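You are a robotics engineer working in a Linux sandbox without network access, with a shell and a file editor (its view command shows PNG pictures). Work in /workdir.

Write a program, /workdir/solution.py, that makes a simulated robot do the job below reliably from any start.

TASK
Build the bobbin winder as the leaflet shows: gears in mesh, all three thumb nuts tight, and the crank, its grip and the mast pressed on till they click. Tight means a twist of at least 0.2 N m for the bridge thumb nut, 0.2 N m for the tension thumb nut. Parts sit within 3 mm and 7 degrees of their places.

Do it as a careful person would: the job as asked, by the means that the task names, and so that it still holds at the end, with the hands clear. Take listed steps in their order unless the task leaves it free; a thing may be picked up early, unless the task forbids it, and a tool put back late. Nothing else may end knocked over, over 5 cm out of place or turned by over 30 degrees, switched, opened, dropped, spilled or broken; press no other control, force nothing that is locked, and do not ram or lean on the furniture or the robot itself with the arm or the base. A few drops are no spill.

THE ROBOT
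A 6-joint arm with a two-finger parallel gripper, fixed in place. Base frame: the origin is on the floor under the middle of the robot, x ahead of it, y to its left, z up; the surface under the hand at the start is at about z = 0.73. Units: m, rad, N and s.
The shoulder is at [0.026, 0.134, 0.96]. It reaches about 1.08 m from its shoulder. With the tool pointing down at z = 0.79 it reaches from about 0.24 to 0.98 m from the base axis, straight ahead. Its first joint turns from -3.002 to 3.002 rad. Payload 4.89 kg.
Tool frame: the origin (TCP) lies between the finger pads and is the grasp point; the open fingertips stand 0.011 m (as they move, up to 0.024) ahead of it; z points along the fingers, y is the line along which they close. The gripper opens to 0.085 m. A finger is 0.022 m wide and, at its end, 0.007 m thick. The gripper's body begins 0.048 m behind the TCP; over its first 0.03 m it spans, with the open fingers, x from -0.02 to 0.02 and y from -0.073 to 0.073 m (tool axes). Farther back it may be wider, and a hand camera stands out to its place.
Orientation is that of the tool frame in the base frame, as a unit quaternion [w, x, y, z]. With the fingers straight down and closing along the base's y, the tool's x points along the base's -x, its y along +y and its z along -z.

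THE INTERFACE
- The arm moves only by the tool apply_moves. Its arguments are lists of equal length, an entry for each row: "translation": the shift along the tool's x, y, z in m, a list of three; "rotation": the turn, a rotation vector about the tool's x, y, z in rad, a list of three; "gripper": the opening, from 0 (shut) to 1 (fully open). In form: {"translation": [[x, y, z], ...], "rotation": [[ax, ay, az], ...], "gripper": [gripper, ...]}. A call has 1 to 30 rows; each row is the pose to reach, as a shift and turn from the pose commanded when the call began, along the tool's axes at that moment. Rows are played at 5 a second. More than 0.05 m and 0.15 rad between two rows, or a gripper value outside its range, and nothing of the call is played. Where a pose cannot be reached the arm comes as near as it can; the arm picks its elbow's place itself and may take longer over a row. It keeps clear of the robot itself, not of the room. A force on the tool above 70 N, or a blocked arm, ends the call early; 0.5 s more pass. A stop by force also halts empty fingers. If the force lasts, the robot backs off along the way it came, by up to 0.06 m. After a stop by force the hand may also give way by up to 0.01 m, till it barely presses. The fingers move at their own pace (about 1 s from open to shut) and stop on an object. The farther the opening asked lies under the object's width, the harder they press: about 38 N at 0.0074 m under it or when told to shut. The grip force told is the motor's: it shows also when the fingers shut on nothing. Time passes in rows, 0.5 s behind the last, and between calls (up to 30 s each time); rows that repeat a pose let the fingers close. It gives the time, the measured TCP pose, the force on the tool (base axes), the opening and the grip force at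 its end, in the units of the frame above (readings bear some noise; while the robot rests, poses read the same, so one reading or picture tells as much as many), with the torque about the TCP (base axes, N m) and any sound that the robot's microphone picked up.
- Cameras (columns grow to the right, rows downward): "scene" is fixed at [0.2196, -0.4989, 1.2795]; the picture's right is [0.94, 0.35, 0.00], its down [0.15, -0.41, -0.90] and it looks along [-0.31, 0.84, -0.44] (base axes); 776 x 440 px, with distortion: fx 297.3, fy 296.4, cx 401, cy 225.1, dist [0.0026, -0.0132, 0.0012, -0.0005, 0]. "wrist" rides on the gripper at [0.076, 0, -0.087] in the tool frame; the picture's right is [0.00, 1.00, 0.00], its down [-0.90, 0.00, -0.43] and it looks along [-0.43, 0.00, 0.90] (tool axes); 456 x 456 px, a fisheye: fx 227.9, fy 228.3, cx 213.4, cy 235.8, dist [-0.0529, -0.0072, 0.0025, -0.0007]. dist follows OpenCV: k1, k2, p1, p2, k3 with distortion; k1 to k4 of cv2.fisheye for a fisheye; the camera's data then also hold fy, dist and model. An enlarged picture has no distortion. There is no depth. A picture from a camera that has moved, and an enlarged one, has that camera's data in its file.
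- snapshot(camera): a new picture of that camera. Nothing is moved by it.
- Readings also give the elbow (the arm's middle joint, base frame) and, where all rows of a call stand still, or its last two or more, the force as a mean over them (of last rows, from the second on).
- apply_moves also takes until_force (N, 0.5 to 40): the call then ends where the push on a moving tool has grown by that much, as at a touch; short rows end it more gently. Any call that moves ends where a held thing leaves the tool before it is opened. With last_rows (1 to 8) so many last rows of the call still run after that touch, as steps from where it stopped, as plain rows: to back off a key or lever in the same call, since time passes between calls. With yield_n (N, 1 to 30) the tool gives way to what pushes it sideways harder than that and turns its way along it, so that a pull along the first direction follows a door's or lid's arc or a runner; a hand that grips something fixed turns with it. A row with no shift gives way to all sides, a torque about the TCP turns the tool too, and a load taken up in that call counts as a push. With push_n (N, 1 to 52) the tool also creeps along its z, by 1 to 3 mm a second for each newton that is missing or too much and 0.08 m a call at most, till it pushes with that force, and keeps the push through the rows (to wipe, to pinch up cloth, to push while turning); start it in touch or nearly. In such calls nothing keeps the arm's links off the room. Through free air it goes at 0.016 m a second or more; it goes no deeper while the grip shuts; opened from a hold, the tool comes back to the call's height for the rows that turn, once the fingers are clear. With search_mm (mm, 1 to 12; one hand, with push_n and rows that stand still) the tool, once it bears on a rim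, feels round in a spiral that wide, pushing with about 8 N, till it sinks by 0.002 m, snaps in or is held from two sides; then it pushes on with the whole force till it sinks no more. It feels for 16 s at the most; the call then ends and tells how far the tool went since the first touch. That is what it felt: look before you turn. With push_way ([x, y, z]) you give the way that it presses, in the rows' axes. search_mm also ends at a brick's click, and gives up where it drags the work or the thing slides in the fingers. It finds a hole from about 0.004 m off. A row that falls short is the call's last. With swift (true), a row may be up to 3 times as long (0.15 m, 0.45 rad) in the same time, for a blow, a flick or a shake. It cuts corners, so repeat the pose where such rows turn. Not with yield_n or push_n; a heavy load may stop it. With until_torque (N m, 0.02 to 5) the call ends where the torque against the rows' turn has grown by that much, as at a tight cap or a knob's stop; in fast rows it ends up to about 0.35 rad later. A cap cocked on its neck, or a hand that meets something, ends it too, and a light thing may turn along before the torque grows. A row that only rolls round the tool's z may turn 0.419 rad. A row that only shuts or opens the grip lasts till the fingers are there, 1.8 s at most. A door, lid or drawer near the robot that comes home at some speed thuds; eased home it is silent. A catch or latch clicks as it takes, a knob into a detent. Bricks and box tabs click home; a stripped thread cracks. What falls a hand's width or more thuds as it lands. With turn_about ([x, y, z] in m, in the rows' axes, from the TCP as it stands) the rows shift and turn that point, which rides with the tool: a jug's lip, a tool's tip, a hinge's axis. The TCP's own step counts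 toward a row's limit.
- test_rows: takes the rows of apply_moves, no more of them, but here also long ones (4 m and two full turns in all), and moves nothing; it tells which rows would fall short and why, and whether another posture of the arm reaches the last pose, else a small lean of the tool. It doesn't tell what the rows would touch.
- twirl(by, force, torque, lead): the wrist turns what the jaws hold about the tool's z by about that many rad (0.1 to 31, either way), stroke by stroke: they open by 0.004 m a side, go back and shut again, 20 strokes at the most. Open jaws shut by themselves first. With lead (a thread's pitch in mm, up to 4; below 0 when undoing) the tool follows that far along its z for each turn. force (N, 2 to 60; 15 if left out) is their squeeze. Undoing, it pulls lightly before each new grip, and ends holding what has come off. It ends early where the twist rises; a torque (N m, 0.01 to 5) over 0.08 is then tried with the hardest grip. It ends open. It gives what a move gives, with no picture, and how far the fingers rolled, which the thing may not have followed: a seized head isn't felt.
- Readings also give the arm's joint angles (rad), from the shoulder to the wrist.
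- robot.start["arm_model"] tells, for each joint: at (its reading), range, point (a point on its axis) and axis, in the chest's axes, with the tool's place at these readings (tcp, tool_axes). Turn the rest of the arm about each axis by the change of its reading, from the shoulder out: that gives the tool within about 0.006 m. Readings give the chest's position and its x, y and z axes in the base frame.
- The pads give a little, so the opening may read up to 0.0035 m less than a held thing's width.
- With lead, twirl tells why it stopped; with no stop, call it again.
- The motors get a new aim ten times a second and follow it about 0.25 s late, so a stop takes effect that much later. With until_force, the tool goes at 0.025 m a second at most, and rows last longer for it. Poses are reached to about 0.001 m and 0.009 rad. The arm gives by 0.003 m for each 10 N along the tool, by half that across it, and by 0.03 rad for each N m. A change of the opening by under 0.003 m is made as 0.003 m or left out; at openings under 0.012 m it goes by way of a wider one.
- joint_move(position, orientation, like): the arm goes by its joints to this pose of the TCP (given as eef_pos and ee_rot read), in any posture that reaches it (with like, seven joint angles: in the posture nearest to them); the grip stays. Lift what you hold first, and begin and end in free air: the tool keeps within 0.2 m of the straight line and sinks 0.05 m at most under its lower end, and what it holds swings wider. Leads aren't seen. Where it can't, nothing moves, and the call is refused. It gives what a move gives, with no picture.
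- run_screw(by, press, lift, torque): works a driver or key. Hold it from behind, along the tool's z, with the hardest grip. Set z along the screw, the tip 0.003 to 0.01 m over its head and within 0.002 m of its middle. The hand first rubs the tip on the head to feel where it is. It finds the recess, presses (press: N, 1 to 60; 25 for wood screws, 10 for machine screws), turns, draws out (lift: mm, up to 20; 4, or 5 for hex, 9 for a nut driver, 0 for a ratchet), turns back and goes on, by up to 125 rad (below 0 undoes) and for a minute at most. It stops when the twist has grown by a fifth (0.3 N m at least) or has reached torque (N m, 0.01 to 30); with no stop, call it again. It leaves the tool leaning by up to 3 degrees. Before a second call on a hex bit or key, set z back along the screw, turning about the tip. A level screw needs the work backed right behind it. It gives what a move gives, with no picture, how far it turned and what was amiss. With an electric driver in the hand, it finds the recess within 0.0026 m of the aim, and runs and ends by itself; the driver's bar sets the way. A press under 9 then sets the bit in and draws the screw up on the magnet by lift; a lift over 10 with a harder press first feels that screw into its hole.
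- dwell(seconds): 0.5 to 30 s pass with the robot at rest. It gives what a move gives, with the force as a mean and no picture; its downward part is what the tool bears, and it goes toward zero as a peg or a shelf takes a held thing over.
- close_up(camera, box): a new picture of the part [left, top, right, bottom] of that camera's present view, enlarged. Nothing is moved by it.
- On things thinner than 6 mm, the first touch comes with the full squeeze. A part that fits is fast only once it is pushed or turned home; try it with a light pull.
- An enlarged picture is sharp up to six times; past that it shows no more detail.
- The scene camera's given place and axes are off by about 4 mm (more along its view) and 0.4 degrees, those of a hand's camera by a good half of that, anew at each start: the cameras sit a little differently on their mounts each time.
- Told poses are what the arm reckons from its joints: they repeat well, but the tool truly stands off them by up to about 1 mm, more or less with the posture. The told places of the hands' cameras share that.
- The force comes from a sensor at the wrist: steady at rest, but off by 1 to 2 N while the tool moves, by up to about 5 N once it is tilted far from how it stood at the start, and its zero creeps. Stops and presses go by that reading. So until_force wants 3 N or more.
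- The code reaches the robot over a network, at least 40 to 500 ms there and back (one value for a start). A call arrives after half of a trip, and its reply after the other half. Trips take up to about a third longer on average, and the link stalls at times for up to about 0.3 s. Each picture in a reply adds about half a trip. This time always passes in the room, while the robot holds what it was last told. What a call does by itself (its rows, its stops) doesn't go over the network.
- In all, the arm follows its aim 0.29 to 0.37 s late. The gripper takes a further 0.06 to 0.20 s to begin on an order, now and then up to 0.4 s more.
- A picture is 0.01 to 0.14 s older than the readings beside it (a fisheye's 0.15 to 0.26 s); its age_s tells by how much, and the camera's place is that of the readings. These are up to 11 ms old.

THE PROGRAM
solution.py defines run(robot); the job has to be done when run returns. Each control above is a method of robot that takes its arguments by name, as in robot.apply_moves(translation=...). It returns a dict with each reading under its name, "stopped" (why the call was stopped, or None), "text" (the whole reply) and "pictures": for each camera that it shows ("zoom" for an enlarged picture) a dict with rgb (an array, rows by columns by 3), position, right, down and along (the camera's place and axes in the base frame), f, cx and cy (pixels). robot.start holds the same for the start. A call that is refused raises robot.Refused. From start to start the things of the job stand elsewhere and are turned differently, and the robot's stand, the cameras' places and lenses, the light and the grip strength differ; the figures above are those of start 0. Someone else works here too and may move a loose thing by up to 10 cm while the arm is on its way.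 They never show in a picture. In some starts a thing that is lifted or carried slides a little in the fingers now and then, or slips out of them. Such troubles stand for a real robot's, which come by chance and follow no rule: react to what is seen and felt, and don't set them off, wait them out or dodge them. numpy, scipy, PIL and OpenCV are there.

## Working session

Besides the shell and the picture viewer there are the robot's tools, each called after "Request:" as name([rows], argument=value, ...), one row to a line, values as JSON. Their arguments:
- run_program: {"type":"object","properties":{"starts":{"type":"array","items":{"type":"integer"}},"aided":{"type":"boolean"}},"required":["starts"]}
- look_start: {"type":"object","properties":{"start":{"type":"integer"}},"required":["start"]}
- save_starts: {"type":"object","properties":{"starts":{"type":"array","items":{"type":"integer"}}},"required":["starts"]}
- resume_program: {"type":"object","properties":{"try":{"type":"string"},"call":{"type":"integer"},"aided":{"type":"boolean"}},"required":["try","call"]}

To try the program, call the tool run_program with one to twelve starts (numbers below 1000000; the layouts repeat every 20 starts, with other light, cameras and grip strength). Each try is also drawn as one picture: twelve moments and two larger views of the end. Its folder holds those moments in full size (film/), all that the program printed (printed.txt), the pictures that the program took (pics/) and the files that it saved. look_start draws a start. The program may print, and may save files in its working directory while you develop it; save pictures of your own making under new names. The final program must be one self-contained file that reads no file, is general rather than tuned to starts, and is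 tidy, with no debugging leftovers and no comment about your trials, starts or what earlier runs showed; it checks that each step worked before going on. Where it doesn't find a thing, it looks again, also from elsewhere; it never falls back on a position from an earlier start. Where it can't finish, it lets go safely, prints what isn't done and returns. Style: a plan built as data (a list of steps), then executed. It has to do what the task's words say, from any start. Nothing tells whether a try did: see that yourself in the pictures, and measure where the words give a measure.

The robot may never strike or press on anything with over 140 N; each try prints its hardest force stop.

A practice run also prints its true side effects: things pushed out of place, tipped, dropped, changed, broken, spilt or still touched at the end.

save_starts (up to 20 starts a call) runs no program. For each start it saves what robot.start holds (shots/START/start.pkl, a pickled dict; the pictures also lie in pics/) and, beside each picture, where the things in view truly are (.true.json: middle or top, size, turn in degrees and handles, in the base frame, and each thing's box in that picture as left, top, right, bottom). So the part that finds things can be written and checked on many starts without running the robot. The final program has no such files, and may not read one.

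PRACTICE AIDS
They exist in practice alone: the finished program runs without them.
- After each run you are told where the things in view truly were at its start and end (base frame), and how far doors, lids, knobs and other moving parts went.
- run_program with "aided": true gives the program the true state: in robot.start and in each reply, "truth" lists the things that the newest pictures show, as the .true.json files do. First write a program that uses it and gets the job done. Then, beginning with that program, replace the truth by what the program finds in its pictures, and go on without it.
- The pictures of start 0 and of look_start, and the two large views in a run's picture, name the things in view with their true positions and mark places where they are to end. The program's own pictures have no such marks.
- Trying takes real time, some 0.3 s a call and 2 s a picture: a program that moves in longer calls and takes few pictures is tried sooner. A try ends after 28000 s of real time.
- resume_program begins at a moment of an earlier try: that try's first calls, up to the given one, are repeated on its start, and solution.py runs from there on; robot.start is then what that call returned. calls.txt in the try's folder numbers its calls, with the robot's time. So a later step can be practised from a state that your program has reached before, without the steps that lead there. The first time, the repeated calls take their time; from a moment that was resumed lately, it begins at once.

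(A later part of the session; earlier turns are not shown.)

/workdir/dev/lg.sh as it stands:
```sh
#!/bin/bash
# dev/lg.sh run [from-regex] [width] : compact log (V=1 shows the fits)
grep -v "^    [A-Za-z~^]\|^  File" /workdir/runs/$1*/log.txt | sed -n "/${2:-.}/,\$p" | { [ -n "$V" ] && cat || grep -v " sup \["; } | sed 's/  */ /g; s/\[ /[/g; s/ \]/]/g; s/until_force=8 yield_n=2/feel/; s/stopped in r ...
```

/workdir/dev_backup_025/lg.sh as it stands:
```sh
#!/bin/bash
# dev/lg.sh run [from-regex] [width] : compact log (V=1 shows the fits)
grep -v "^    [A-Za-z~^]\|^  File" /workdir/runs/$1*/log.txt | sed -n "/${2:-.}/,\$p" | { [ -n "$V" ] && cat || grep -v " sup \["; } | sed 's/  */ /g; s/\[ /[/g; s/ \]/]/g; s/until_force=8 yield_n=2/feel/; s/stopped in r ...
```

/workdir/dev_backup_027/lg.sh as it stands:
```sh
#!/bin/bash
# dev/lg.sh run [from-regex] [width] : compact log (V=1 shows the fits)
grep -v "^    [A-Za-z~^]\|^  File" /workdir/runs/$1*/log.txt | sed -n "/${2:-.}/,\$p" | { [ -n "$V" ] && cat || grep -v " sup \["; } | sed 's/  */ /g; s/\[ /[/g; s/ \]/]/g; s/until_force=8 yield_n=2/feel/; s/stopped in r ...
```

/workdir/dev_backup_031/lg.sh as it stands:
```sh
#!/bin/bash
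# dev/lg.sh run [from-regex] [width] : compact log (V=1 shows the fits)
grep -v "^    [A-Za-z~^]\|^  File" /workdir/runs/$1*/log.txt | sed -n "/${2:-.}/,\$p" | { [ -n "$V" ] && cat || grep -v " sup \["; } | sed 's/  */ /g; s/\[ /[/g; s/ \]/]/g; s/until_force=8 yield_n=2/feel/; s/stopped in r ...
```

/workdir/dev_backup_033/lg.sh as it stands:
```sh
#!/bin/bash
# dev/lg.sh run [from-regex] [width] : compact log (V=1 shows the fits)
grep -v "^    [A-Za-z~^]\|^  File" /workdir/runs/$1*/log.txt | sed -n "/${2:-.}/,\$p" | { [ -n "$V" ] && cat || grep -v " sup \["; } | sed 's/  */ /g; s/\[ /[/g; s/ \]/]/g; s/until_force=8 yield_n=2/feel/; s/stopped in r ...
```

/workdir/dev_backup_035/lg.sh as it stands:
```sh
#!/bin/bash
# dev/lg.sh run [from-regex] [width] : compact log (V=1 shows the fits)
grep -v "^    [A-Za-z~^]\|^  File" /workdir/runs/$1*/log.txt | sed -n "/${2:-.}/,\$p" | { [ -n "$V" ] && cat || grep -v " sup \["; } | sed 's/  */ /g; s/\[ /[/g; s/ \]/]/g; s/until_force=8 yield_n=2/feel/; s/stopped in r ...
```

Request:
run_program(starts=[88,89,90,91,92,93,94,95,96,97,98,99])

```text
start 88: the program ran to its end; ended at 393 s after 168 calls; force stops 0; side effects: none; picture: runs/035_start88/film.png
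truly, at the start (base frame, m): winder base middle [0.542, 0.369, 0.765], turned -118.0 degrees; large gear middle [0.858, 0.247, 0.762], turned -72.0 degrees; middle gear middle [0.765, 0.225, 0.748], turned -49.0 degrees; spindle gear middle [0.837, 0.138, 0.755], turned -106.0 degrees; bridge spacer middle [0.585, 0.149, 0.737], turned 25.0 degrees; bridge spacer middle [0.753, 0.175, 0.744], turned 49.0 degrees; gear bridge middle [0.713, 0.266, 0.748], turned 41.0 degrees; bare steel bobbin middle [0.18, 0.595, 0.743], turned 164.0 degrees; tension disc middle [0.302, 0.592, 0.747], turned -45.0 degrees; tension disc middle [0.353, 0.541, 0.747], turned -45.0 degrees; tension felt middle [0.251, 0.643, 0.747], turned -45.0 degrees; tension spring middle [0.346, 0.762, 0.744], turned -90.0 degrees; cone holder middle [0.308, 0.682, 0.753], turned -45.0 degrees; small thread cone middle [0.536, 0.725, 0.769], turned 44.0 degrees; bridge thumb nut middle [0.785, 0.109, 0.744], turned -49.0 degrees; bridge thumb nut middle [0.187, 0.54, 0.74], turned -154.0 degrees
truly, at the end (base frame, m): winder base middle [0.542, 0.369, 0.765], turned -118.0 degrees; large gear middle [0.509, 0.305, 0.772], turned -27.0 degrees; middle gear middle [0.533, 0.353, 0.758], turned -98.0 degrees; spindle gear middle [0.547, 0.379, 0.765], turned -87.0 degrees; bridge spacer middle [0.585, 0.149, 0.737], turned 25.0 degrees; bridge spacer middle [0.562, 0.41, 0.753], turned 132.0 degrees; gear bridge middle [0.713, 0.266, 0.748], turned 41.0 degrees; bare steel bobbin middle [0.18, 0.595, 0.743], turned 164.0 degrees; tension disc middle [0.302, 0.592, 0.747], turned -45.0 degrees; tension disc middle [0.353, 0.541, 0.747], turned -45.0 degrees; tension felt middle [0.251, 0.643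, 0.747], turned -45.0 degrees; tension spring middle [0.346, 0.762, 0.744], turned -90.0 degrees; cone holder middle [0.308, 0.682, 0.753], turned -45.0 degrees; small thread cone middle [0.536, 0.725, 0.769], turned 44.0 degrees; bridge thumb nut middle [0.785, 0.109, 0.744], turned -49.0 degrees; bridge thumb nut middle [0.187, 0.54, 0.74], turned -154.0 degrees
right spacer: the arm fell short of a pose
right spacer: the arm fell short of a pose
right spacer: the arm fell short of a pose
right spacer: the arm fell short of a pose

start 89: the program ran to its end; ended at 1401 s after 448 calls; force stops 0; side effects: none; picture: runs/035_start89/film.png
truly, at the start (base frame, m): winder base middle [0.41, 0.504, 0.765], turned -28.0 degrees; large gear middle [0.714, 0.276, 0.762], turned 0.0 degrees; middle gear middle [0.6, 0.255, 0.748], turned -47.0 degrees; spindle gear middle [0.644, 0.208, 0.755], turned -47.0 degrees; bridge spacer middle [0.548, 0.22, 0.744], turned -47.0 degrees; bridge spacer middle [0.438, 0.219, 0.744], turned 41.0 degrees; gear bridge middle [0.547, 0.295, 0.748], turned 43.0 degrees; bare steel bobbin middle [0.035, 0.631, 0.743], turned 171.0 degrees; tension disc middle [0.125, 0.627, 0.747], turned -45.0 degrees; tension disc middle [0.176, 0.576, 0.747], turned -45.0 degrees; tension felt middle [0.074, 0.678, 0.747], turned -45.0 degrees; tension spring middle [0.181, 0.853, 0.737], turned 166.0 degrees; cone holder middle [0.131, 0.718, 0.753], turned -45.0 degrees; small thread cone middle [0.317, 0.814, 0.769], turned -71.0 degrees; bridge thumb nut middle [0.602, 0.099, 0.744], turned -141.0 degrees; bridge thumb nut middle [0.103, 0.581, 0.744], turned 108.0 degrees
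truly, at the end (base frame, m): winder base middle [0.409, 0.503, 0.765], turned -28.0 degrees; large gear middle [0.473, 0.469, 0.772], turned 62.0 degrees; middle gear middle [0.425, 0.495, 0.758], turned -46.0 degrees; spindle gear middle [0.399, 0.509, 0.765], turned 25.0 degrees; gear bridge middle [0.446, 0.484, 0.763], turned -28.0 degrees; bare steel bobbin middle [0.4, 0.51, 0.774], turned 146.0 degrees; tension disc middle [0.303, 0.516, 0.767], turned -57.0 degrees; tension disc middle [0.303, 0.516, 0.762], turned -60.0 degrees; tension felt middle [0.303, 0.516, 0.758], turned -94.0 degrees; cone holder middle [0.326, 0.585, 0.762], turned -61.0 degrees; small thread cone middle [0.327, 0.585, 0.789], turned -82.0 degrees; bridge thumb nut middle [0.369, 0.525, 0.773], turned -124.0 degrees; bridge thumb nut middle [0.522, 0.443, 0.773], turned 47.0 degrees; winder crank middle [0.49, 0.46, 0.8], turned -28.0 degrees; crank grip middle [0.507, 0.451, 0.813], turned -176.0 degrees; tension thumb nut middle [0.302, 0.516, 0.791], turned -107.0 degrees
The bobbin winder is built.

start 90: the program ran to its end; ended at 1248 s after 430 calls; force stops 0; side effects: none; picture: runs/035_start90/film.png
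truly, at the start (base frame, m): winder base middle [0.365, 0.525, 0.765], turned -133.0 degrees; large gear middle [0.694, 0.33, 0.762], turned -41.0 degrees; middle gear middle [0.642, 0.264, 0.748], turned 4.0 degrees; spindle gear middle [0.686, 0.207, 0.755], turned -111.0 degrees; bridge spacer middle [0.572, 0.239, 0.744], turned -41.0 degrees; bridge spacer middle [0.602, 0.219, 0.744], turned 120.0 degrees; gear bridge middle [0.563, 0.314, 0.748], turned 49.0 degrees; bare steel bobbin middle [0.01, 0.628, 0.736], turned 117.0 degrees; tension disc middle [0.161, 0.663, 0.747], turned -45.0 degrees; tension disc middle [0.211, 0.612, 0.747], turned -45.0 degrees; tension felt middle [0.11, 0.713, 0.747], turned -45.0 degrees; tension spring middle [0.264, 0.721, 0.744], turned 148.0 degrees; cone holder middle [0.197, 0.736, 0.753], turned -111.0 degrees; small thread cone middle [0.37, 0.888, 0.769], turned -84.0 degrees; bridge thumb nut middle [0.656, 0.167, 0.744], turned -41.0 degrees; bridge thumb nut middle [0.164, 0.564, 0.744], turned -45.0 degrees
truly, at the end (base frame, m): winder base middle [0.365, 0.525, 0.765], turned -133.0 degrees; large gear middle [0.316, 0.472, 0.772], turned -43.0 degrees; middle gear middle [0.352, 0.512, 0.758], turned -13.0 degrees; spindle gear middle [0.373, 0.534, 0.765], turned -73.0 degrees; gear bridge middle [0.336, 0.495, 0.763], turned -133.0 degrees; bare steel bobbin middle [0.373, 0.533, 0.774], turned -59.0 degrees; tension disc middle [0.404, 0.626, 0.762], turned -57.0 degrees; tension disc middle [0.404, 0.626, 0.767], turned -51.0 degrees; tension felt middle [0.404, 0.626, 0.758], turned -62.0 degrees; tension spring middle [0.403, 0.626, 0.776], turned 132.0 degrees; cone holder middle [0.465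, 0.586, 0.762], turned -131.0 degrees; small thread cone middle [0.465, 0.586, 0.789], turned -124.0 degrees; bridge thumb nut middle [0.396, 0.559, 0.773], turned 1.0 degrees; bridge thumb nut middle [0.278, 0.432, 0.773], turned -45.0 degrees; winder crank middle [0.303, 0.458, 0.8], turned -133.0 degrees; crank grip middle [0.29, 0.444, 0.813], turned 2.0 degrees
The bobbin winder is built.

start 91: the program ran to its end; ended at 1321 s after 483 calls; force stops 0; side effects: none; picture: runs/035_start91/film.png
truly, at the start (base frame, m): winder base middle [0.311, 0.415, 0.765], turned -136.0 degrees; large gear middle [0.662, 0.221, 0.762], turned -45.0 degrees; middle gear middle [0.602, 0.145, 0.748], turned 130.0 degrees; spindle gear middle [0.724, 0.166, 0.755], turned -37.0 degrees; bridge spacer middle [0.438, 0.219, 0.737], turned 92.0 degrees; bridge spacer middle [0.529, 0.155, 0.744], turned 18.0 degrees; gear bridge middle [0.53, 0.213, 0.748], turned 45.0 degrees; bare steel bobbin middle [0.091, 0.476, 0.743], turned -73.0 degrees; tension disc middle [0.125, 0.556, 0.747], turned -45.0 degrees; tension disc middle [0.176, 0.506, 0.747], turned -45.0 degrees; tension felt middle [0.074, 0.607, 0.747], turned -45.0 degrees; tension spring middle [0.193, 0.607, 0.744], turned 4.0 degrees; cone holder middle [0.164, 0.677, 0.753], turned -148.0 degrees; small thread cone middle [0.288, 0.757, 0.769], turned -110.0 degrees; bridge thumb nut middle [0.627, 0.098, 0.744], turned -111.0 degrees; bridge thumb nut middle [0.113, 0.443, 0.744], turned 42.0 degrees
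truly, at the end (base frame, m): winder base middle [0.311, 0.414, 0.765], turned -136.0 degrees; large gear middle [0.259, 0.364, 0.772], turned -47.0 degrees; middle gear middle [0.298, 0.402, 0.758], turned 124.0 degrees; spindle gear middle [0.32, 0.422, 0.765], turned -16.0 degrees; gear bridge middle [0.281, 0.385, 0.763], turned -136.0 degrees; bare steel bobbin middle [0.32, 0.422, 0.774], turned -78.0 degrees; tension disc middle [0.356, 0.512, 0.762], turned -64.0 degrees; tension disc middle [0.356, 0.513, 0.767], turned -64.0 degrees; tension felt middle [0.356, 0.512, 0.758], turned -73.0 degrees; tension spring middle [0.356, 0.513, 0.776], turned -13.0 degrees; cone holder middle [0.414, 0.469, 0.762], turned 162.0 degrees; small thread cone middle [0.415, 0.469, 0.789], turned -141.0 degrees; bridge thumb nut middle [0.344, 0.446, 0.773], turned -132.0 degrees; bridge thumb nut middle [0.219, 0.325, 0.773], turned -8.0 degrees; winder crank middle [0.245, 0.351, 0.8], turned -137.0 degrees; crank grip middle [0.231, 0.338, 0.813], turned -172.0 degrees
The bobbin winder is built.

start 92: the program ran to its end; ended at 1416 s after 488 calls; force stops 0; side effects: none; picture: runs/035_start92/film.png
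truly, at the start (base frame, m): winder base middle [0.363, 0.376, 0.765], turned 54.0 degrees; large gear middle [0.664, 0.226, 0.762], turned 176.0 degrees; middle gear middle [0.548, 0.218, 0.748], turned -45.0 degrees; spindle gear middle [0.593, 0.173, 0.755], turned -45.0 degrees; bridge spacer middle [0.41, 0.108, 0.737], turned 127.0 degrees; bridge spacer middle [0.377, 0.177, 0.744], turned -170.0 degrees; gear bridge middle [0.493, 0.257, 0.748], turned 45.0 degrees; bare steel bobbin middle [0.042, 0.544, 0.743], turned -45.0 degrees; tension disc middle [0.09, 0.592, 0.747], turned -45.0 degrees; tension disc middle [0.141, 0.541, 0.747], turned -45.0 degrees; tension felt middle [0.039, 0.643, 0.747], turned -45.0 degrees; tension spring middle [0.199, 0.604, 0.744], turned 128.0 degrees; cone holder middle [0.095, 0.682, 0.753], turned -45.0 degrees; small thread cone middle [0.222, 0.78, 0.769], turned 95.0 degrees; bridge thumb nut middle [0.575, 0.104, 0.744], turned -45.0 degrees; bridge thumb nut middle [0.141, 0.613, 0.744], turned -32.0 degrees
truly, at the end (base frame, m): winder base middle [0.363, 0.376, 0.765], turned 54.0 degrees; large gear middle [0.405, 0.434, 0.772], turned -127.0 degrees; middle gear middle [0.373, 0.39, 0.758], turned -106.0 degrees; spindle gear middle [0.356, 0.366, 0.765], turned -8.0 degrees; gear bridge middle [0.387, 0.409, 0.763], turned 54.0 degrees; bare steel bobbin middle [0.356, 0.366, 0.774], turned -4.0 degrees; tension disc middle [0.336, 0.271, 0.767], turned -100.0 degrees; tension disc middle [0.336, 0.271, 0.762], turned -53.0 degrees; tension felt middle [0.336, 0.271, 0.758], turned -93.0 degrees; cone holder middle [0.271, 0.304, 0.762], turned -88.0 degrees; small thread cone middle [0.27,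 0.305, 0.789], turned 56.0 degrees; bridge thumb nut middle [0.335, 0.339, 0.773], turned -123.0 degrees; winder crank middle [0.417, 0.449, 0.8], turned 53.0 degrees; crank grip middle [0.428, 0.465, 0.813], turned 2.0 degrees; tension thumb nut middle [0.336, 0.271, 0.791], turned -44.0 degrees; thread mast middle [0.292, 0.363, 0.807], turned -68.0 degrees
left spacer: the part slipped out of the fingers
crank grip: the part slipped out of the fingers
tension thumb nut: the part slipped out of the fingers
cone holder: the part slipped out of the fingers

start 93: the program ran to its end; ended at 1300 s after 435 calls; force stops 0; side effects: none; picture: runs/035_start93/film.png
truly, at the start (base frame, m): winder base middle [0.41, 0.463, 0.765], turned 43.0 degrees; large gear middle [0.739, 0.315, 0.762], turned -72.0 degrees; middle gear middle [0.474, 0.257, 0.741], turned -98.0 degrees; spindle gear middle [0.683, 0.162, 0.755], turned 142.0 degrees; bridge spacer middle [0.637, 0.251, 0.744], turned 119.0 degrees; bridge spacer middle [0.648, 0.178, 0.744], turned -44.0 degrees; gear bridge middle [0.602, 0.292, 0.748], turned 46.0 degrees; bare steel bobbin middle [0.254, 0.862, 0.736], turned -158.0 degrees; tension disc middle [0.191, 0.615, 0.747], turned -46.0 degrees; tension disc middle [0.241, 0.563, 0.747], turned -46.0 degrees; tension felt middle [0.141, 0.667, 0.747], turned -46.0 degrees; tension spring middle [0.089, 0.623, 0.744], turned -32.0 degrees; cone holder middle [0.202, 0.719, 0.753], turned -11.0 degrees; small thread cone middle [0.414, 0.738, 0.769], turned -76.0 degrees; bridge thumb nut middle [0.79, 0.239, 0.744], turned 58.0 degrees; bridge thumb nut middle [0.193, 0.517, 0.744], turned -46.0 degrees
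truly, at the end (base frame, m): winder base middle [0.41, 0.463, 0.765], turned 43.0 degrees; large gear middle [0.463, 0.512, 0.772], turned -47.0 degrees; middle gear middle [0.423, 0.475, 0.758], turned -158.0 degrees; spindle gear middle [0.402, 0.455, 0.765], turned 163.0 degrees; gear bridge middle [0.44, 0.491, 0.763], turned 43.0 degrees; bare steel bobbin middle [0.402, 0.455, 0.774], turned 125.0 degrees; tension disc middle [0.364, 0.366, 0.762], turned -81.0 degrees; tension disc middle [0.364, 0.366, 0.767], turned -74.0 degrees; tension felt middle [0.364, 0.365, 0.758], turned -82.0 degrees; tension spring middle [0.364, 0.365, 0.776], turned -80.0 degrees; cone holder middle [0.306, 0.41, 0.762], turned -43.0 degrees; small thread cone middle [0.306, 0.411, 0.789], turned -88.0 degrees; bridge thumb nut middle [0.504, 0.55, 0.773], turned 82.0 degrees; bridge thumb nut middle [0.376, 0.432, 0.773], turned -64.0 degrees; winder crank middle [0.477, 0.525, 0.8], turned 43.0 degrees; crank grip middle [0.491, 0.539, 0.813], turned 153.0 degrees
The bobbin winder is built.

start 94: the program ran to its end; ended at 1424 s after 488 calls; force stops 0; side effects: none; picture: runs/035_start94/film.png
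truly, at the start (base frame, m): winder base middle [0.426, 0.55, 0.765], turned 21.0 degrees; large gear middle [0.742, 0.368, 0.762], turned -44.0 degrees; middle gear middle [0.636, 0.278, 0.748], turned -83.0 degrees; spindle gear middle [0.802, 0.312, 0.755], turned -25.0 degrees; bridge spacer middle [0.568, 0.419, 0.737], turned -31.0 degrees; bridge spacer middle [0.458, 0.275, 0.737], turned 111.0 degrees; gear bridge middle [0.611, 0.359, 0.748], turned 46.0 degrees; bare steel bobbin middle [0.124, 0.673, 0.743], turned 1.0 degrees; tension disc middle [0.196, 0.698, 0.747], turned -45.0 degrees; tension disc middle [0.247, 0.647, 0.747], turned -45.0 degrees; tension felt middle [0.145, 0.749, 0.747], turned -45.0 degrees; tension spring middle [0.175, 0.774, 0.744], turned -9.0 degrees; cone holder middle [0.254, 0.757, 0.753], turned 66.0 degrees; small thread cone middle [0.406, 0.89, 0.769], turned -99.0 degrees; bridge thumb nut middle [0.722, 0.282, 0.744], turned -130.0 degrees; bridge thumb nut middle [0.161, 0.603, 0.744], turned -62.0 degrees
truly, at the end (base frame, m): winder base middle [0.426, 0.549, 0.765], turned 21.0 degrees; large gear middle [0.493, 0.575, 0.772], turned 22.0 degrees; middle gear middle [0.443, 0.556, 0.758], turned 16.0 degrees; spindle gear middle [0.415, 0.545, 0.765], turned -1.0 degrees; gear bridge middle [0.464, 0.565, 0.763], turned 21.0 degrees; bare steel bobbin middle [0.415, 0.546, 0.774], turned -41.0 degrees; tension disc middle [0.347, 0.477, 0.762], turned -57.0 degrees; tension disc middle [0.346, 0.477, 0.767], turned -41.0 degrees; tension felt middle [0.346, 0.477, 0.758], turned -41.0 degrees; tension spring middle [0.347, 0.477, 0.776], turned -32.0 degrees; cone holder middle [0.309, 0.54, 0.762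], turned 53.0 degrees; small thread cone middle [0.309, 0.541, 0.789], turned -67.0 degrees; bridge thumb nut middle [0.383, 0.533, 0.773], turned -108.0 degrees; bridge thumb nut middle [0.545, 0.595, 0.773], turned -140.0 degrees; winder crank middle [0.511, 0.582, 0.8], turned 21.0 degrees; crank grip middle [0.529, 0.589, 0.813], turned 159.0 degrees
tension thumb nut: the part slipped out of the fingers
The bobbin winder is built.

start 95: the program ran to its end; ended at 1297 s after 438 calls; force stops 0; side effects: none; picture: runs/035_start95/film.png
truly, at the start (base frame, m): winder base middle [0.45, 0.461, 0.765], turned -23.0 degrees; large gear middle [0.708, 0.256, 0.762], turned -48.0 degrees; middle gear middle [0.629, 0.215, 0.748], turned -48.0 degrees; spindle gear middle [0.608, 0.122, 0.755], turned 0.0 degrees; bridge spacer middle [0.472, 0.236, 0.737], turned 140.0 degrees; bridge spacer middle [0.497, 0.088, 0.737], turned 96.0 degrees; gear bridge middle [0.576, 0.256, 0.748], turned 42.0 degrees; bare steel bobbin middle [0.201, 0.643, 0.743], turned -120.0 degrees; tension disc middle [0.161, 0.592, 0.747], turned -45.0 degrees; tension disc middle [0.211, 0.541, 0.747], turned -45.0 degrees; tension felt middle [0.11, 0.643, 0.747], turned -45.0 degrees; tension spring middle [0.202, 0.725, 0.744], turned 167.0 degrees; cone holder middle [0.069, 0.578, 0.753], turned -50.0 degrees; small thread cone middle [0.29, 0.817, 0.769], turned 47.0 degrees; bridge thumb nut middle [0.749, 0.183, 0.744], turned 84.0 degrees; bridge thumb nut middle [0.114, 0.506, 0.744], turned 67.0 degrees
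truly, at the end (base frame, m): winder base middle [0.45, 0.461, 0.765], turned -23.0 degrees; large gear middle [0.516, 0.433, 0.772], turned -22.0 degrees; middle gear middle [0.466, 0.454, 0.758], turned -44.0 degrees; spindle gear middle [0.439, 0.466, 0.765], turned 98.0 degrees; bridge spacer middle [0.407, 0.479, 0.753], turned 37.0 degrees; gear bridge middle [0.488, 0.445, 0.763], turned -23.0 degrees; bare steel bobbin middle [0.439, 0.466, 0.774], turned -98.0 degrees; tension disc middle [0.342, 0.463, 0.767], turned -68.0 degrees; tension disc middle [0.342, 0.463, 0.762], turned -77.0 degrees; cone holder middle [0.358, 0.534, 0.762], turned -75.0 degrees; small thread cone middle [0.357, 0.535, 0.789], turned 20.0 degrees; bridge thumb nut middle [0.407, 0.479, 0.773], turned 72.0 degrees; winder crank middle [0.534, 0.426, 0.8], turned -21.0 degrees; crank grip middle [0.552, 0.419, 0.813], turned 135.0 degrees; tension thumb nut middle [0.342, 0.463, 0.791], turned 85.0 degrees; thread mast middle [0.421, 0.527, 0.807], turned -70.0 degrees
The bobbin winder is built.

start 96: the program ran to its end; ended at 1245 s after 426 calls; force stops 0; side effects: none; picture: runs/035_start96/film.png
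truly, at the start (base frame, m): winder base middle [0.428, 0.43, 0.765], turned 79.0 degrees; large gear middle [0.73, 0.299, 0.762], turned -45.0 degrees; middle gear middle [0.654, 0.254, 0.748], turned -45.0 degrees; spindle gear middle [0.694, 0.173, 0.755], turned 64.0 degrees; bridge spacer middle [0.58, 0.346, 0.737], turned -67.0 degrees; bridge spacer middle [0.53, 0.129, 0.737], turned -154.0 degrees; gear bridge middle [0.599, 0.292, 0.748], turned 45.0 degrees; bare steel bobbin middle [0.185, 0.73, 0.743], turned -80.0 degrees; tension disc middle [0.204, 0.621, 0.747], turned -33.0 degrees; tension disc middle [0.264, 0.582, 0.747], turned -33.0 degrees; tension felt middle [0.143, 0.66, 0.747], turned -33.0 degrees; tension spring middle [0.312, 0.672, 0.744], turned 81.0 degrees; cone holder middle [0.257, 0.686, 0.753], turned 145.0 degrees; small thread cone middle [0.333, 0.848, 0.769], turned -115.0 degrees; bridge thumb nut middle [0.784, 0.233, 0.744], turned 83.0 degrees; bridge thumb nut middle [0.162, 0.594, 0.744], turned 70.0 degrees
truly, at the end (base frame, m): winder base middle [0.428, 0.43, 0.765], turned 78.0 degrees; large gear middle [0.443, 0.5, 0.772], turned -9.0 degrees; middle gear middle [0.431, 0.447, 0.758], turned -90.0 degrees; spindle gear middle [0.426, 0.418, 0.765], turned 124.0 degrees; gear bridge middle [0.437, 0.47, 0.763], turned 78.0 degrees; bare steel bobbin middle [0.426, 0.418, 0.774], turned -141.0 degrees; tension disc middle [0.447, 0.324, 0.762], turned -45.0 degrees; tension disc middle [0.447, 0.324, 0.767], turned -63.0 degrees; tension felt middle [0.447, 0.324, 0.758], turned -81.0 degrees; tension spring middle [0.447, 0.323, 0.776], turned 40.0 degrees; cone holder middle [0.374, 0.327, 0.762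], turned 106.0 degrees; small thread cone middle [0.374, 0.328, 0.789], turned -128.0 degrees; bridge thumb nut middle [0.454, 0.555, 0.773], turned 73.0 degrees; bridge thumb nut middle [0.419, 0.385, 0.773], turned 44.0 degrees; winder crank middle [0.446, 0.519, 0.8], turned 81.0 degrees; crank grip middle [0.449, 0.538, 0.813], turned 4.0 degrees
The bobbin winder is built.

start 97: the program ran to its end; ended at 1278 s after 421 calls; force stops 0; side effects: none; picture: runs/035_start97/film.png
truly, at the start (base frame, m): winder base middle [0.488, 0.428, 0.765], turned 118.0 degrees; large gear middle [0.754, 0.216, 0.762], turned 128.0 degrees; middle gear middle [0.653, 0.161, 0.748], turned -128.0 degrees; spindle gear middle [0.699, 0.138, 0.755], turned -45.0 degrees; bridge spacer middle [0.441, 0.153, 0.737], turned 25.0 degrees; bridge spacer middle [0.518, 0.124, 0.744], turned 1.0 degrees; gear bridge middle [0.599, 0.221, 0.748], turned 45.0 degrees; bare steel bobbin middle [0.104, 0.525, 0.743], turned 165.0 degrees; tension disc middle [0.181, 0.565, 0.747], turned -49.0 degrees; tension disc middle [0.228, 0.511, 0.747], turned -49.0 degrees; tension felt middle [0.134, 0.619, 0.747], turned -49.0 degrees; tension spring middle [0.138, 0.574, 0.744], turned 130.0 degrees; cone holder middle [0.172, 0.47, 0.753], turned -152.0 degrees; small thread cone middle [0.26, 0.729, 0.776], turned -80.0 degrees; bridge thumb nut middle [0.67, 0.052, 0.744], turned 140.0 degrees; bridge thumb nut middle [0.248, 0.613, 0.744], turned -83.0 degrees
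truly, at the end (base frame, m): winder base middle [0.488, 0.428, 0.765], turned 118.0 degrees; large gear middle [0.454, 0.492, 0.772], turned 118.0 degrees; middle gear middle [0.479, 0.444, 0.758], turned -62.0 degrees; spindle gear middle [0.493, 0.417, 0.765], turned -2.0 degrees; gear bridge middle [0.469, 0.465, 0.763], turned 118.0 degrees; bare steel bobbin middle [0.494, 0.418, 0.774], turned 60.0 degrees; tension disc middle [0.571, 0.358, 0.767], turned -82.0 degrees; tension disc middle [0.571, 0.359, 0.762], turned -53.0 degrees; tension felt middle [0.571, 0.359, 0.758], turned -83.0 degrees; cone holder middle [0.512, 0.314, 0.762], turned 162.0 degrees; small thread cone middle [0.513, 0.316, 0.789], turned -120.0 degrees; bridge thumb nut middle [0.51, 0.387, 0.773], turned 109.0 degrees; bridge thumb nut middle [0.428, 0.541, 0.773], turned -125.0 degrees; winder crank middle [0.445, 0.509, 0.8], turned 118.0 degrees; crank grip middle [0.436, 0.526, 0.813], turned -144.0 degrees; tension thumb nut middle [0.57, 0.359, 0.791], turned 60.0 degrees
The bobbin winder is built.

start 98: the program ran to its end; ended at 2933 s after 1434 calls; force stops 0; side effects: none; picture: runs/035_start98/film.png
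truly, at the start (base frame, m): winder base middle [0.371, 0.453, 0.765], turned 63.0 degrees; large gear middle [0.676, 0.274, 0.762], turned -37.0 degrees; middle gear middle [0.442, 0.229, 0.741], turned 64.0 degrees; spindle gear middle [0.709, 0.203, 0.755], turned -179.0 degrees; bridge spacer middle [0.575, 0.11, 0.744], turned -147.0 degrees; bridge spacer middle [0.483, 0.14, 0.744], turned 122.0 degrees; gear bridge middle [0.547, 0.249, 0.748], turned 53.0 degrees; bare steel bobbin middle [0.185, 0.796, 0.736], turned -34.0 degrees; tension disc middle [0.161, 0.592, 0.747], turned -45.0 degrees; tension disc middle [0.211, 0.541, 0.747], turned -45.0 degrees; tension felt middle [0.11, 0.643, 0.747], turned -45.0 degrees; tension spring middle [0.205, 0.652, 0.744], turned 158.0 degrees; cone holder middle [0.08, 0.595, 0.753], turned -135.0 degrees; small thread cone middle [0.286, 0.792, 0.769], turned -27.0 degrees; bridge thumb nut middle [0.597, 0.051, 0.744], turned -140.0 degrees; bridge thumb nut middle [0.151, 0.488, 0.744], turned 101.0 degrees
truly, at the end (base frame, m): winder base middle [0.371, 0.453, 0.765], turned 63.0 degrees; large gear middle [0.404, 0.517, 0.772], turned -27.0 degrees; middle gear middle [0.379, 0.469, 0.758], turned 23.0 degrees; spindle gear middle [0.366, 0.443, 0.765], turned -147.0 degrees; gear bridge middle [0.39, 0.49, 0.763], turned 63.0 degrees; bare steel bobbin middle [0.185, 0.796, 0.736], turned -34.0 degrees; tension disc middle [0.161, 0.592, 0.747], turned -45.0 degrees; tension disc middle [0.211, 0.541, 0.747], turned -45.0 degrees; tension felt middle [0.11, 0.643, 0.747], turned -45.0 degrees; tension spring middle [0.205, 0.652, 0.744], turned 158.0 degrees; cone holder middle [0.08, 0.595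, 0.753], turned -135.0 degrees; small thread cone middle [0.286, 0.792, 0.769], turned -27.0 degrees; bridge thumb nut middle [0.429, 0.567, 0.773], turned 79.0 degrees; bridge thumb nut middle [0.35, 0.412, 0.773], turned 86.0 degrees; winder crank middle [0.412, 0.534, 0.8], turned 64.0 degrees; crank grip middle [0.319, 0.326, 0.756], turned 51.0 degrees
left spacer: the fingers did not get hold of the spacer
right thumb nut: the part slipped out of the fingers
crank grip: the crank grip is not down in its place
crank grip: the crank grip is not down in its place

start 99: the program ran to its end; ended at 1477 s after 439 calls; force stops 0; side effects: none; picture: runs/035_start99/film.png
truly, at the start (base frame, m): winder base middle [0.496, 0.555, 0.765], turned 25.0 degrees; large gear middle [0.83, 0.362, 0.762], turned 110.0 degrees; middle gear middle [0.724, 0.33, 0.748], turned -46.0 degrees; spindle gear middle [0.716, 0.23, 0.755], turned 161.0 degrees; bridge spacer middle [0.596, 0.191, 0.737], turned -62.0 degrees; bridge spacer middle [0.677, 0.315, 0.744], turned 22.0 degrees; gear bridge middle [0.669, 0.369, 0.748], turned 44.0 degrees; bare steel bobbin middle [0.238, 0.622, 0.743], turned -53.0 degrees; tension disc middle [0.317, 0.647, 0.747], turned -45.0 degrees; tension felt middle [0.216, 0.749, 0.747], turned -45.0 degrees; cone holder middle [0.272, 0.788, 0.753], turned -45.0 degrees; small thread cone middle [0.433, 0.859, 0.769], turned 34.0 degrees; bridge thumb nut middle [0.822, 0.262, 0.744], turned 48.0 degrees; bridge thumb nut middle [0.277, 0.896, 0.737], turned -67.0 degrees; winder crank middle [0.638, 0.24, 0.75], turned -46.0 degrees; crank grip middle [0.691, 0.146, 0.747], turned 30.0 degrees
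truly, at the end (base frame, m): winder base middle [0.496, 0.555, 0.765], turned 25.0 degrees; large gear middle [0.561, 0.586, 0.772], turned 116.0 degrees; middle gear middle [0.512, 0.563, 0.758], turned 65.0 degrees; spindle gear middle [0.485, 0.55, 0.765], turned -156.0 degrees; gear bridge middle [0.533, 0.573, 0.763], turned 25.0 degrees; bare steel bobbin middle [0.485, 0.55, 0.774], turned -73.0 degrees; tension disc middle [0.422, 0.477, 0.762], turned -67.0 degrees; tension disc middle [0.422, 0.477, 0.767], turned -67.0 degrees; tension felt middle [0.422, 0.476, 0.758], turned -75.0 degrees; tension spring middle [0.422, 0.477, 0.776], turned 78.0 degrees; cone holder middle [0.381, 0.537, 0.762], turned -37.0 degrees; small thread cone middle [0.382, 0.537, 0.789], turned 15.0 degrees; bridge thumb nut middle [0.454, 0.535, 0.773], turned 45.0 degrees; bridge thumb nut middle [0.612, 0.609, 0.773], turned -75.0 degrees; winder crank middle [0.578, 0.594, 0.8], turned 26.0 degrees; crank grip middle [0.596, 0.602, 0.813], turned 91.0 degrees
The bobbin winder is built.
```

```bash
cd /workdir && dev/lg.sh 035_start88 '== right spacer' | head -80; wc -l dev/*.py solution.py
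```

```text
== right spacer #107 t=235.8 real 375
 grasp [870.67 374.71 738.05] yaw 34.2 tilt 93.0 sc 0.56 cost 9.81 gap 26 pitch 84 roll -1.34 [-8.95 -0. 25.86]
 measured False [866.58 377.86 753.89] yaw 10.2 tilt 96.8 sc 0.13
 grasp [876.24 414.39 736.82] yaw 46.5 tilt 86.5 sc 0.13 cost 10.34 gap 26 pitch 84 roll -1.03 [-3.95 -0. 25.86]
 #115 t 274.1 z 789.8 gap 26.9 gf 0.0 F [-1.9 -1. 4.4] Tz -0.01 
 measured False [876.79 413.21 748.03] yaw 46.7 tilt 86.6 sc 0.12
 trays [764.74 206.83] 41.5 [336.69 625.34] 45.2
stock [15/15] crank 0.54^10; black thumb nut 0.55^28; crank grip 0.37^49; spacer 0.66^87
 NO GRASP [952.59 531.79 737.73] yaw 46.0 tilt 89.7
 measured False [951.67 532.18 747.44] yaw -6.3 tilt 80.5 sc 0.10
 NO GRASP [991.59 511.01 737.74] yaw -49.9 tilt 89.3
 measured False [987.06 510.16 748.26] yaw -48.7 tilt 90.6 sc 0.11
 trays [764.74 206.83] 41.5 [336.69 625.34] 45.2
stock [15/15] crank 0.54^10; black thumb nut 0.55^28; crank grip 0.37^49; spacer 0.72^77
 NO GRASP [907.67 452.37 737.42] yaw -47.7 tilt 89.3
 measured True [907.29 450.68 751.78] yaw -41.7 tilt 86.3 sc 0.42
 grasp [907.29 450.68 751.78] yaw -41.7 tilt 86.3 sc 0.42 cost 14.07 gap 21 pitch 120 roll -2.76 [-7.79 -0. 14.42]
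 #153 t 373.3 z 903.4 gap 21.1 gf 0.2 F [-0.3 -0.2 -0.2] Tz 0.0 out of reach, approached as far as the arm can: row 4 (row 4: joint 3 at its end (1 is at the shoulder); short by 0.01 m and 0.07 rad)
SAID right spacer: the arm fell short of a pose
 #154 t 374.7 z 918.4 gap 21.1 gf 0.0 F [-0.2 0.2 0.] Tz -0.01 out of reach, approached as far as the arm can: row 2 (row 2: joint 3 at its end (1 is at the shoulder); short by 0.016 m and 0.0 rad)
SAID right spacer: the arm fell short of a pose
 #155 t 376.3 z 932.5 gap 21.1 gf 0.0 F [-0.1 0.6 0.3] Tz -0.01 out of reach, approached as far as the arm can: row 2 (row 2: joint 3 at its end (1 is at the shoulder); short by 0.016 m and 0.0 rad)
SAID right spacer: the arm fell short of a pose
 #156 t 377.7 z 946.9 gap 21.1 gf 0.1 F [-0.4 0. 0.] Tz -0.02 out of reach, approached as far as the arm can: row 2 (row 2: joint 3 at its end (1 is at the shoulder); short by 0.016 m and 0.0 rad)
SAID right spacer: the arm fell short of a pose
 #157 t 379.2 z 961.5 gap 21.1 gf 0.0 F [-0.4 0.2 -0.1] Tz -0.02 out of reach, approached as far as the arm can: row 2 (row 2: joint 3 at its end (1 is at the shoulder); short by 0.016 m and 0.0 rad)
SAID right spacer: the arm fell short of a pose
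 #158 t 380.4 z 968.7 gap 21.1 gf 0.1 F [-0.3 0.1 -0.2] Tz 0.0 out of reach, approached as far as the arm can: row 1 (row 1: joint 3 at its end (1 is at the shoulder); short by 0.007 m and 0.0 rad)
SAID right spacer: the arm fell short of a pose
 #159 t 381.7 z 977.3 gap 21.1 gf 0.0 F [-0.5 -0.1 0.5] Tz -0.02 out of reach, approached as far as the arm can: row 1 (row 1: joint 3 at its end (1 is at the shoulder); short by 0.007 m and 0.0 rad)
SAID right spacer: the arm fell short of a pose
 #160 t 382.9 z 984.1 gap 21.1 gf 0.1 F [-0.2 0.2 -0.2] Tz -0.02 out of reach, approached as far as the arm can: row 1 (row 1: joint 3 at its end (1 is at the shoulder); short by 0.008 m and 0.0 rad)
SAID right spacer: the arm fell short of a pose
 #161 t 384.2 z 991.0 gap 21.1 gf 0.0 F [-0.4 0.7 0.1] Tz -0.02 out of reach, approached as far as the arm can: row 1 (row 1: joint 3 at its end (1 is at the shoulder); short by 0.008 m and 0.0 rad)
SAID withdrawal: the arm fell short of a pose
 #162 t 385.5 z 998.1 gap 21.1 gf 0.0 F [-0.3 0.2 0.2] Tz -0.01 out of reach, approached as far as the arm can: row 1 (row 1: joint 3 at its end (1 is at the shoulder); short by 0.008 m and 0.0 rad)
SAID withdrawal: the arm fell short of a pose
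 #163 t 386.7 z 1005.0 gap 21.1 gf 0.0 F [-0.5 0.2 -0.2] Tz -0.01 out of reach, approached as far as the arm can: row 1 (row 1: joint 3 at its end (1 is at the shoulder); short by 0.008 m and 0.0 rad)
SAID withdrawal: the arm fell short of a pose
 #164 t 388.0 z 1011.9 gap 21.1 gf 0.1 F [-0.3 0.2 0.1] Tz 0.0 out of reach, approached as far as the arm can: row 1 (row 1: joint 3 at its end (1 is at the shoulder); short by 0.008 m and 0.0 rad)
SAID withdrawal: the arm fell short of a pose
 #165 t 389.2 z 1018.7 gap 21.1 gf 0.1 F [-0.3 0.3 0.2] Tz -0.02 out of reach, approached as far as the arm can: row 1 (row 1: joint 3 at its end (1 is at the shoulder); short by 0.008 m and 0.0 rad)
SAID withdrawal: the arm fell short of a pose
 #166 t 390.5 z 1026.6 gap 21.1 gf 0.1 F [-0.5 0.3 0.1] Tz 0.0 out of reach, approached as far as the arm can: row 1 (row 1: joint 3 at its end (1 is at the shoulder); short by 0.008 m and 0.0 rad)
SAID withdrawal: the arm fell short of a pose
 #167 t 391.8 z 1033.2 gap 21.1 gf 0.0 F [-0.5 0.1 -0.1] Tz -0.01 out of reach, approached as far as the arm can: row 1 (row 1: joint 3 at its end (1 is at the shoulder); short by 0.008 m and 0.0 rad)
SAID withdrawal: the arm fell short of a pose
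 #168 t 393.1 z 1040.0 gap 21.1 gf 0.0 F [-0.6 0.4 0.3] Tz -0.02 out of reach, approached as far as the arm can: row 1 (row 1: joint 3 at its end (1 is at the shoulder); short by 0.008 m and 0.0 rad)
SAID withdrawal: the arm fell short of a pose
SAID Not done: right spacer, bridge, left thumb nut, right thumb nut, crank, crank grip, felt, lower disc, upper disc, spring, tension thumb nut, cone holder, thread cone, bobbin, thread mast
end real 524
   234 dev/arm.py
   201 dev/bench.py
   818 dev/build.py
   105 dev/debug.py
    35 dev/drops.py
    21 dev/dry.py
     5 dev/ed.py
    31 dev/exp1.py
    22 dev/explib.py
   169 dev/find.py
   109 dev/fitlib.py
    48 dev/juggle.py
    32 dev/measure.py
    25 dev/mock.py
     6 dev/mont.py
     4 dev/ov.py
   149 dev/parts.py
    25 dev/stitch.py
   503 dev/vision.py
    19 dev/x1.py
  2179 solution.py
  4740 total
```

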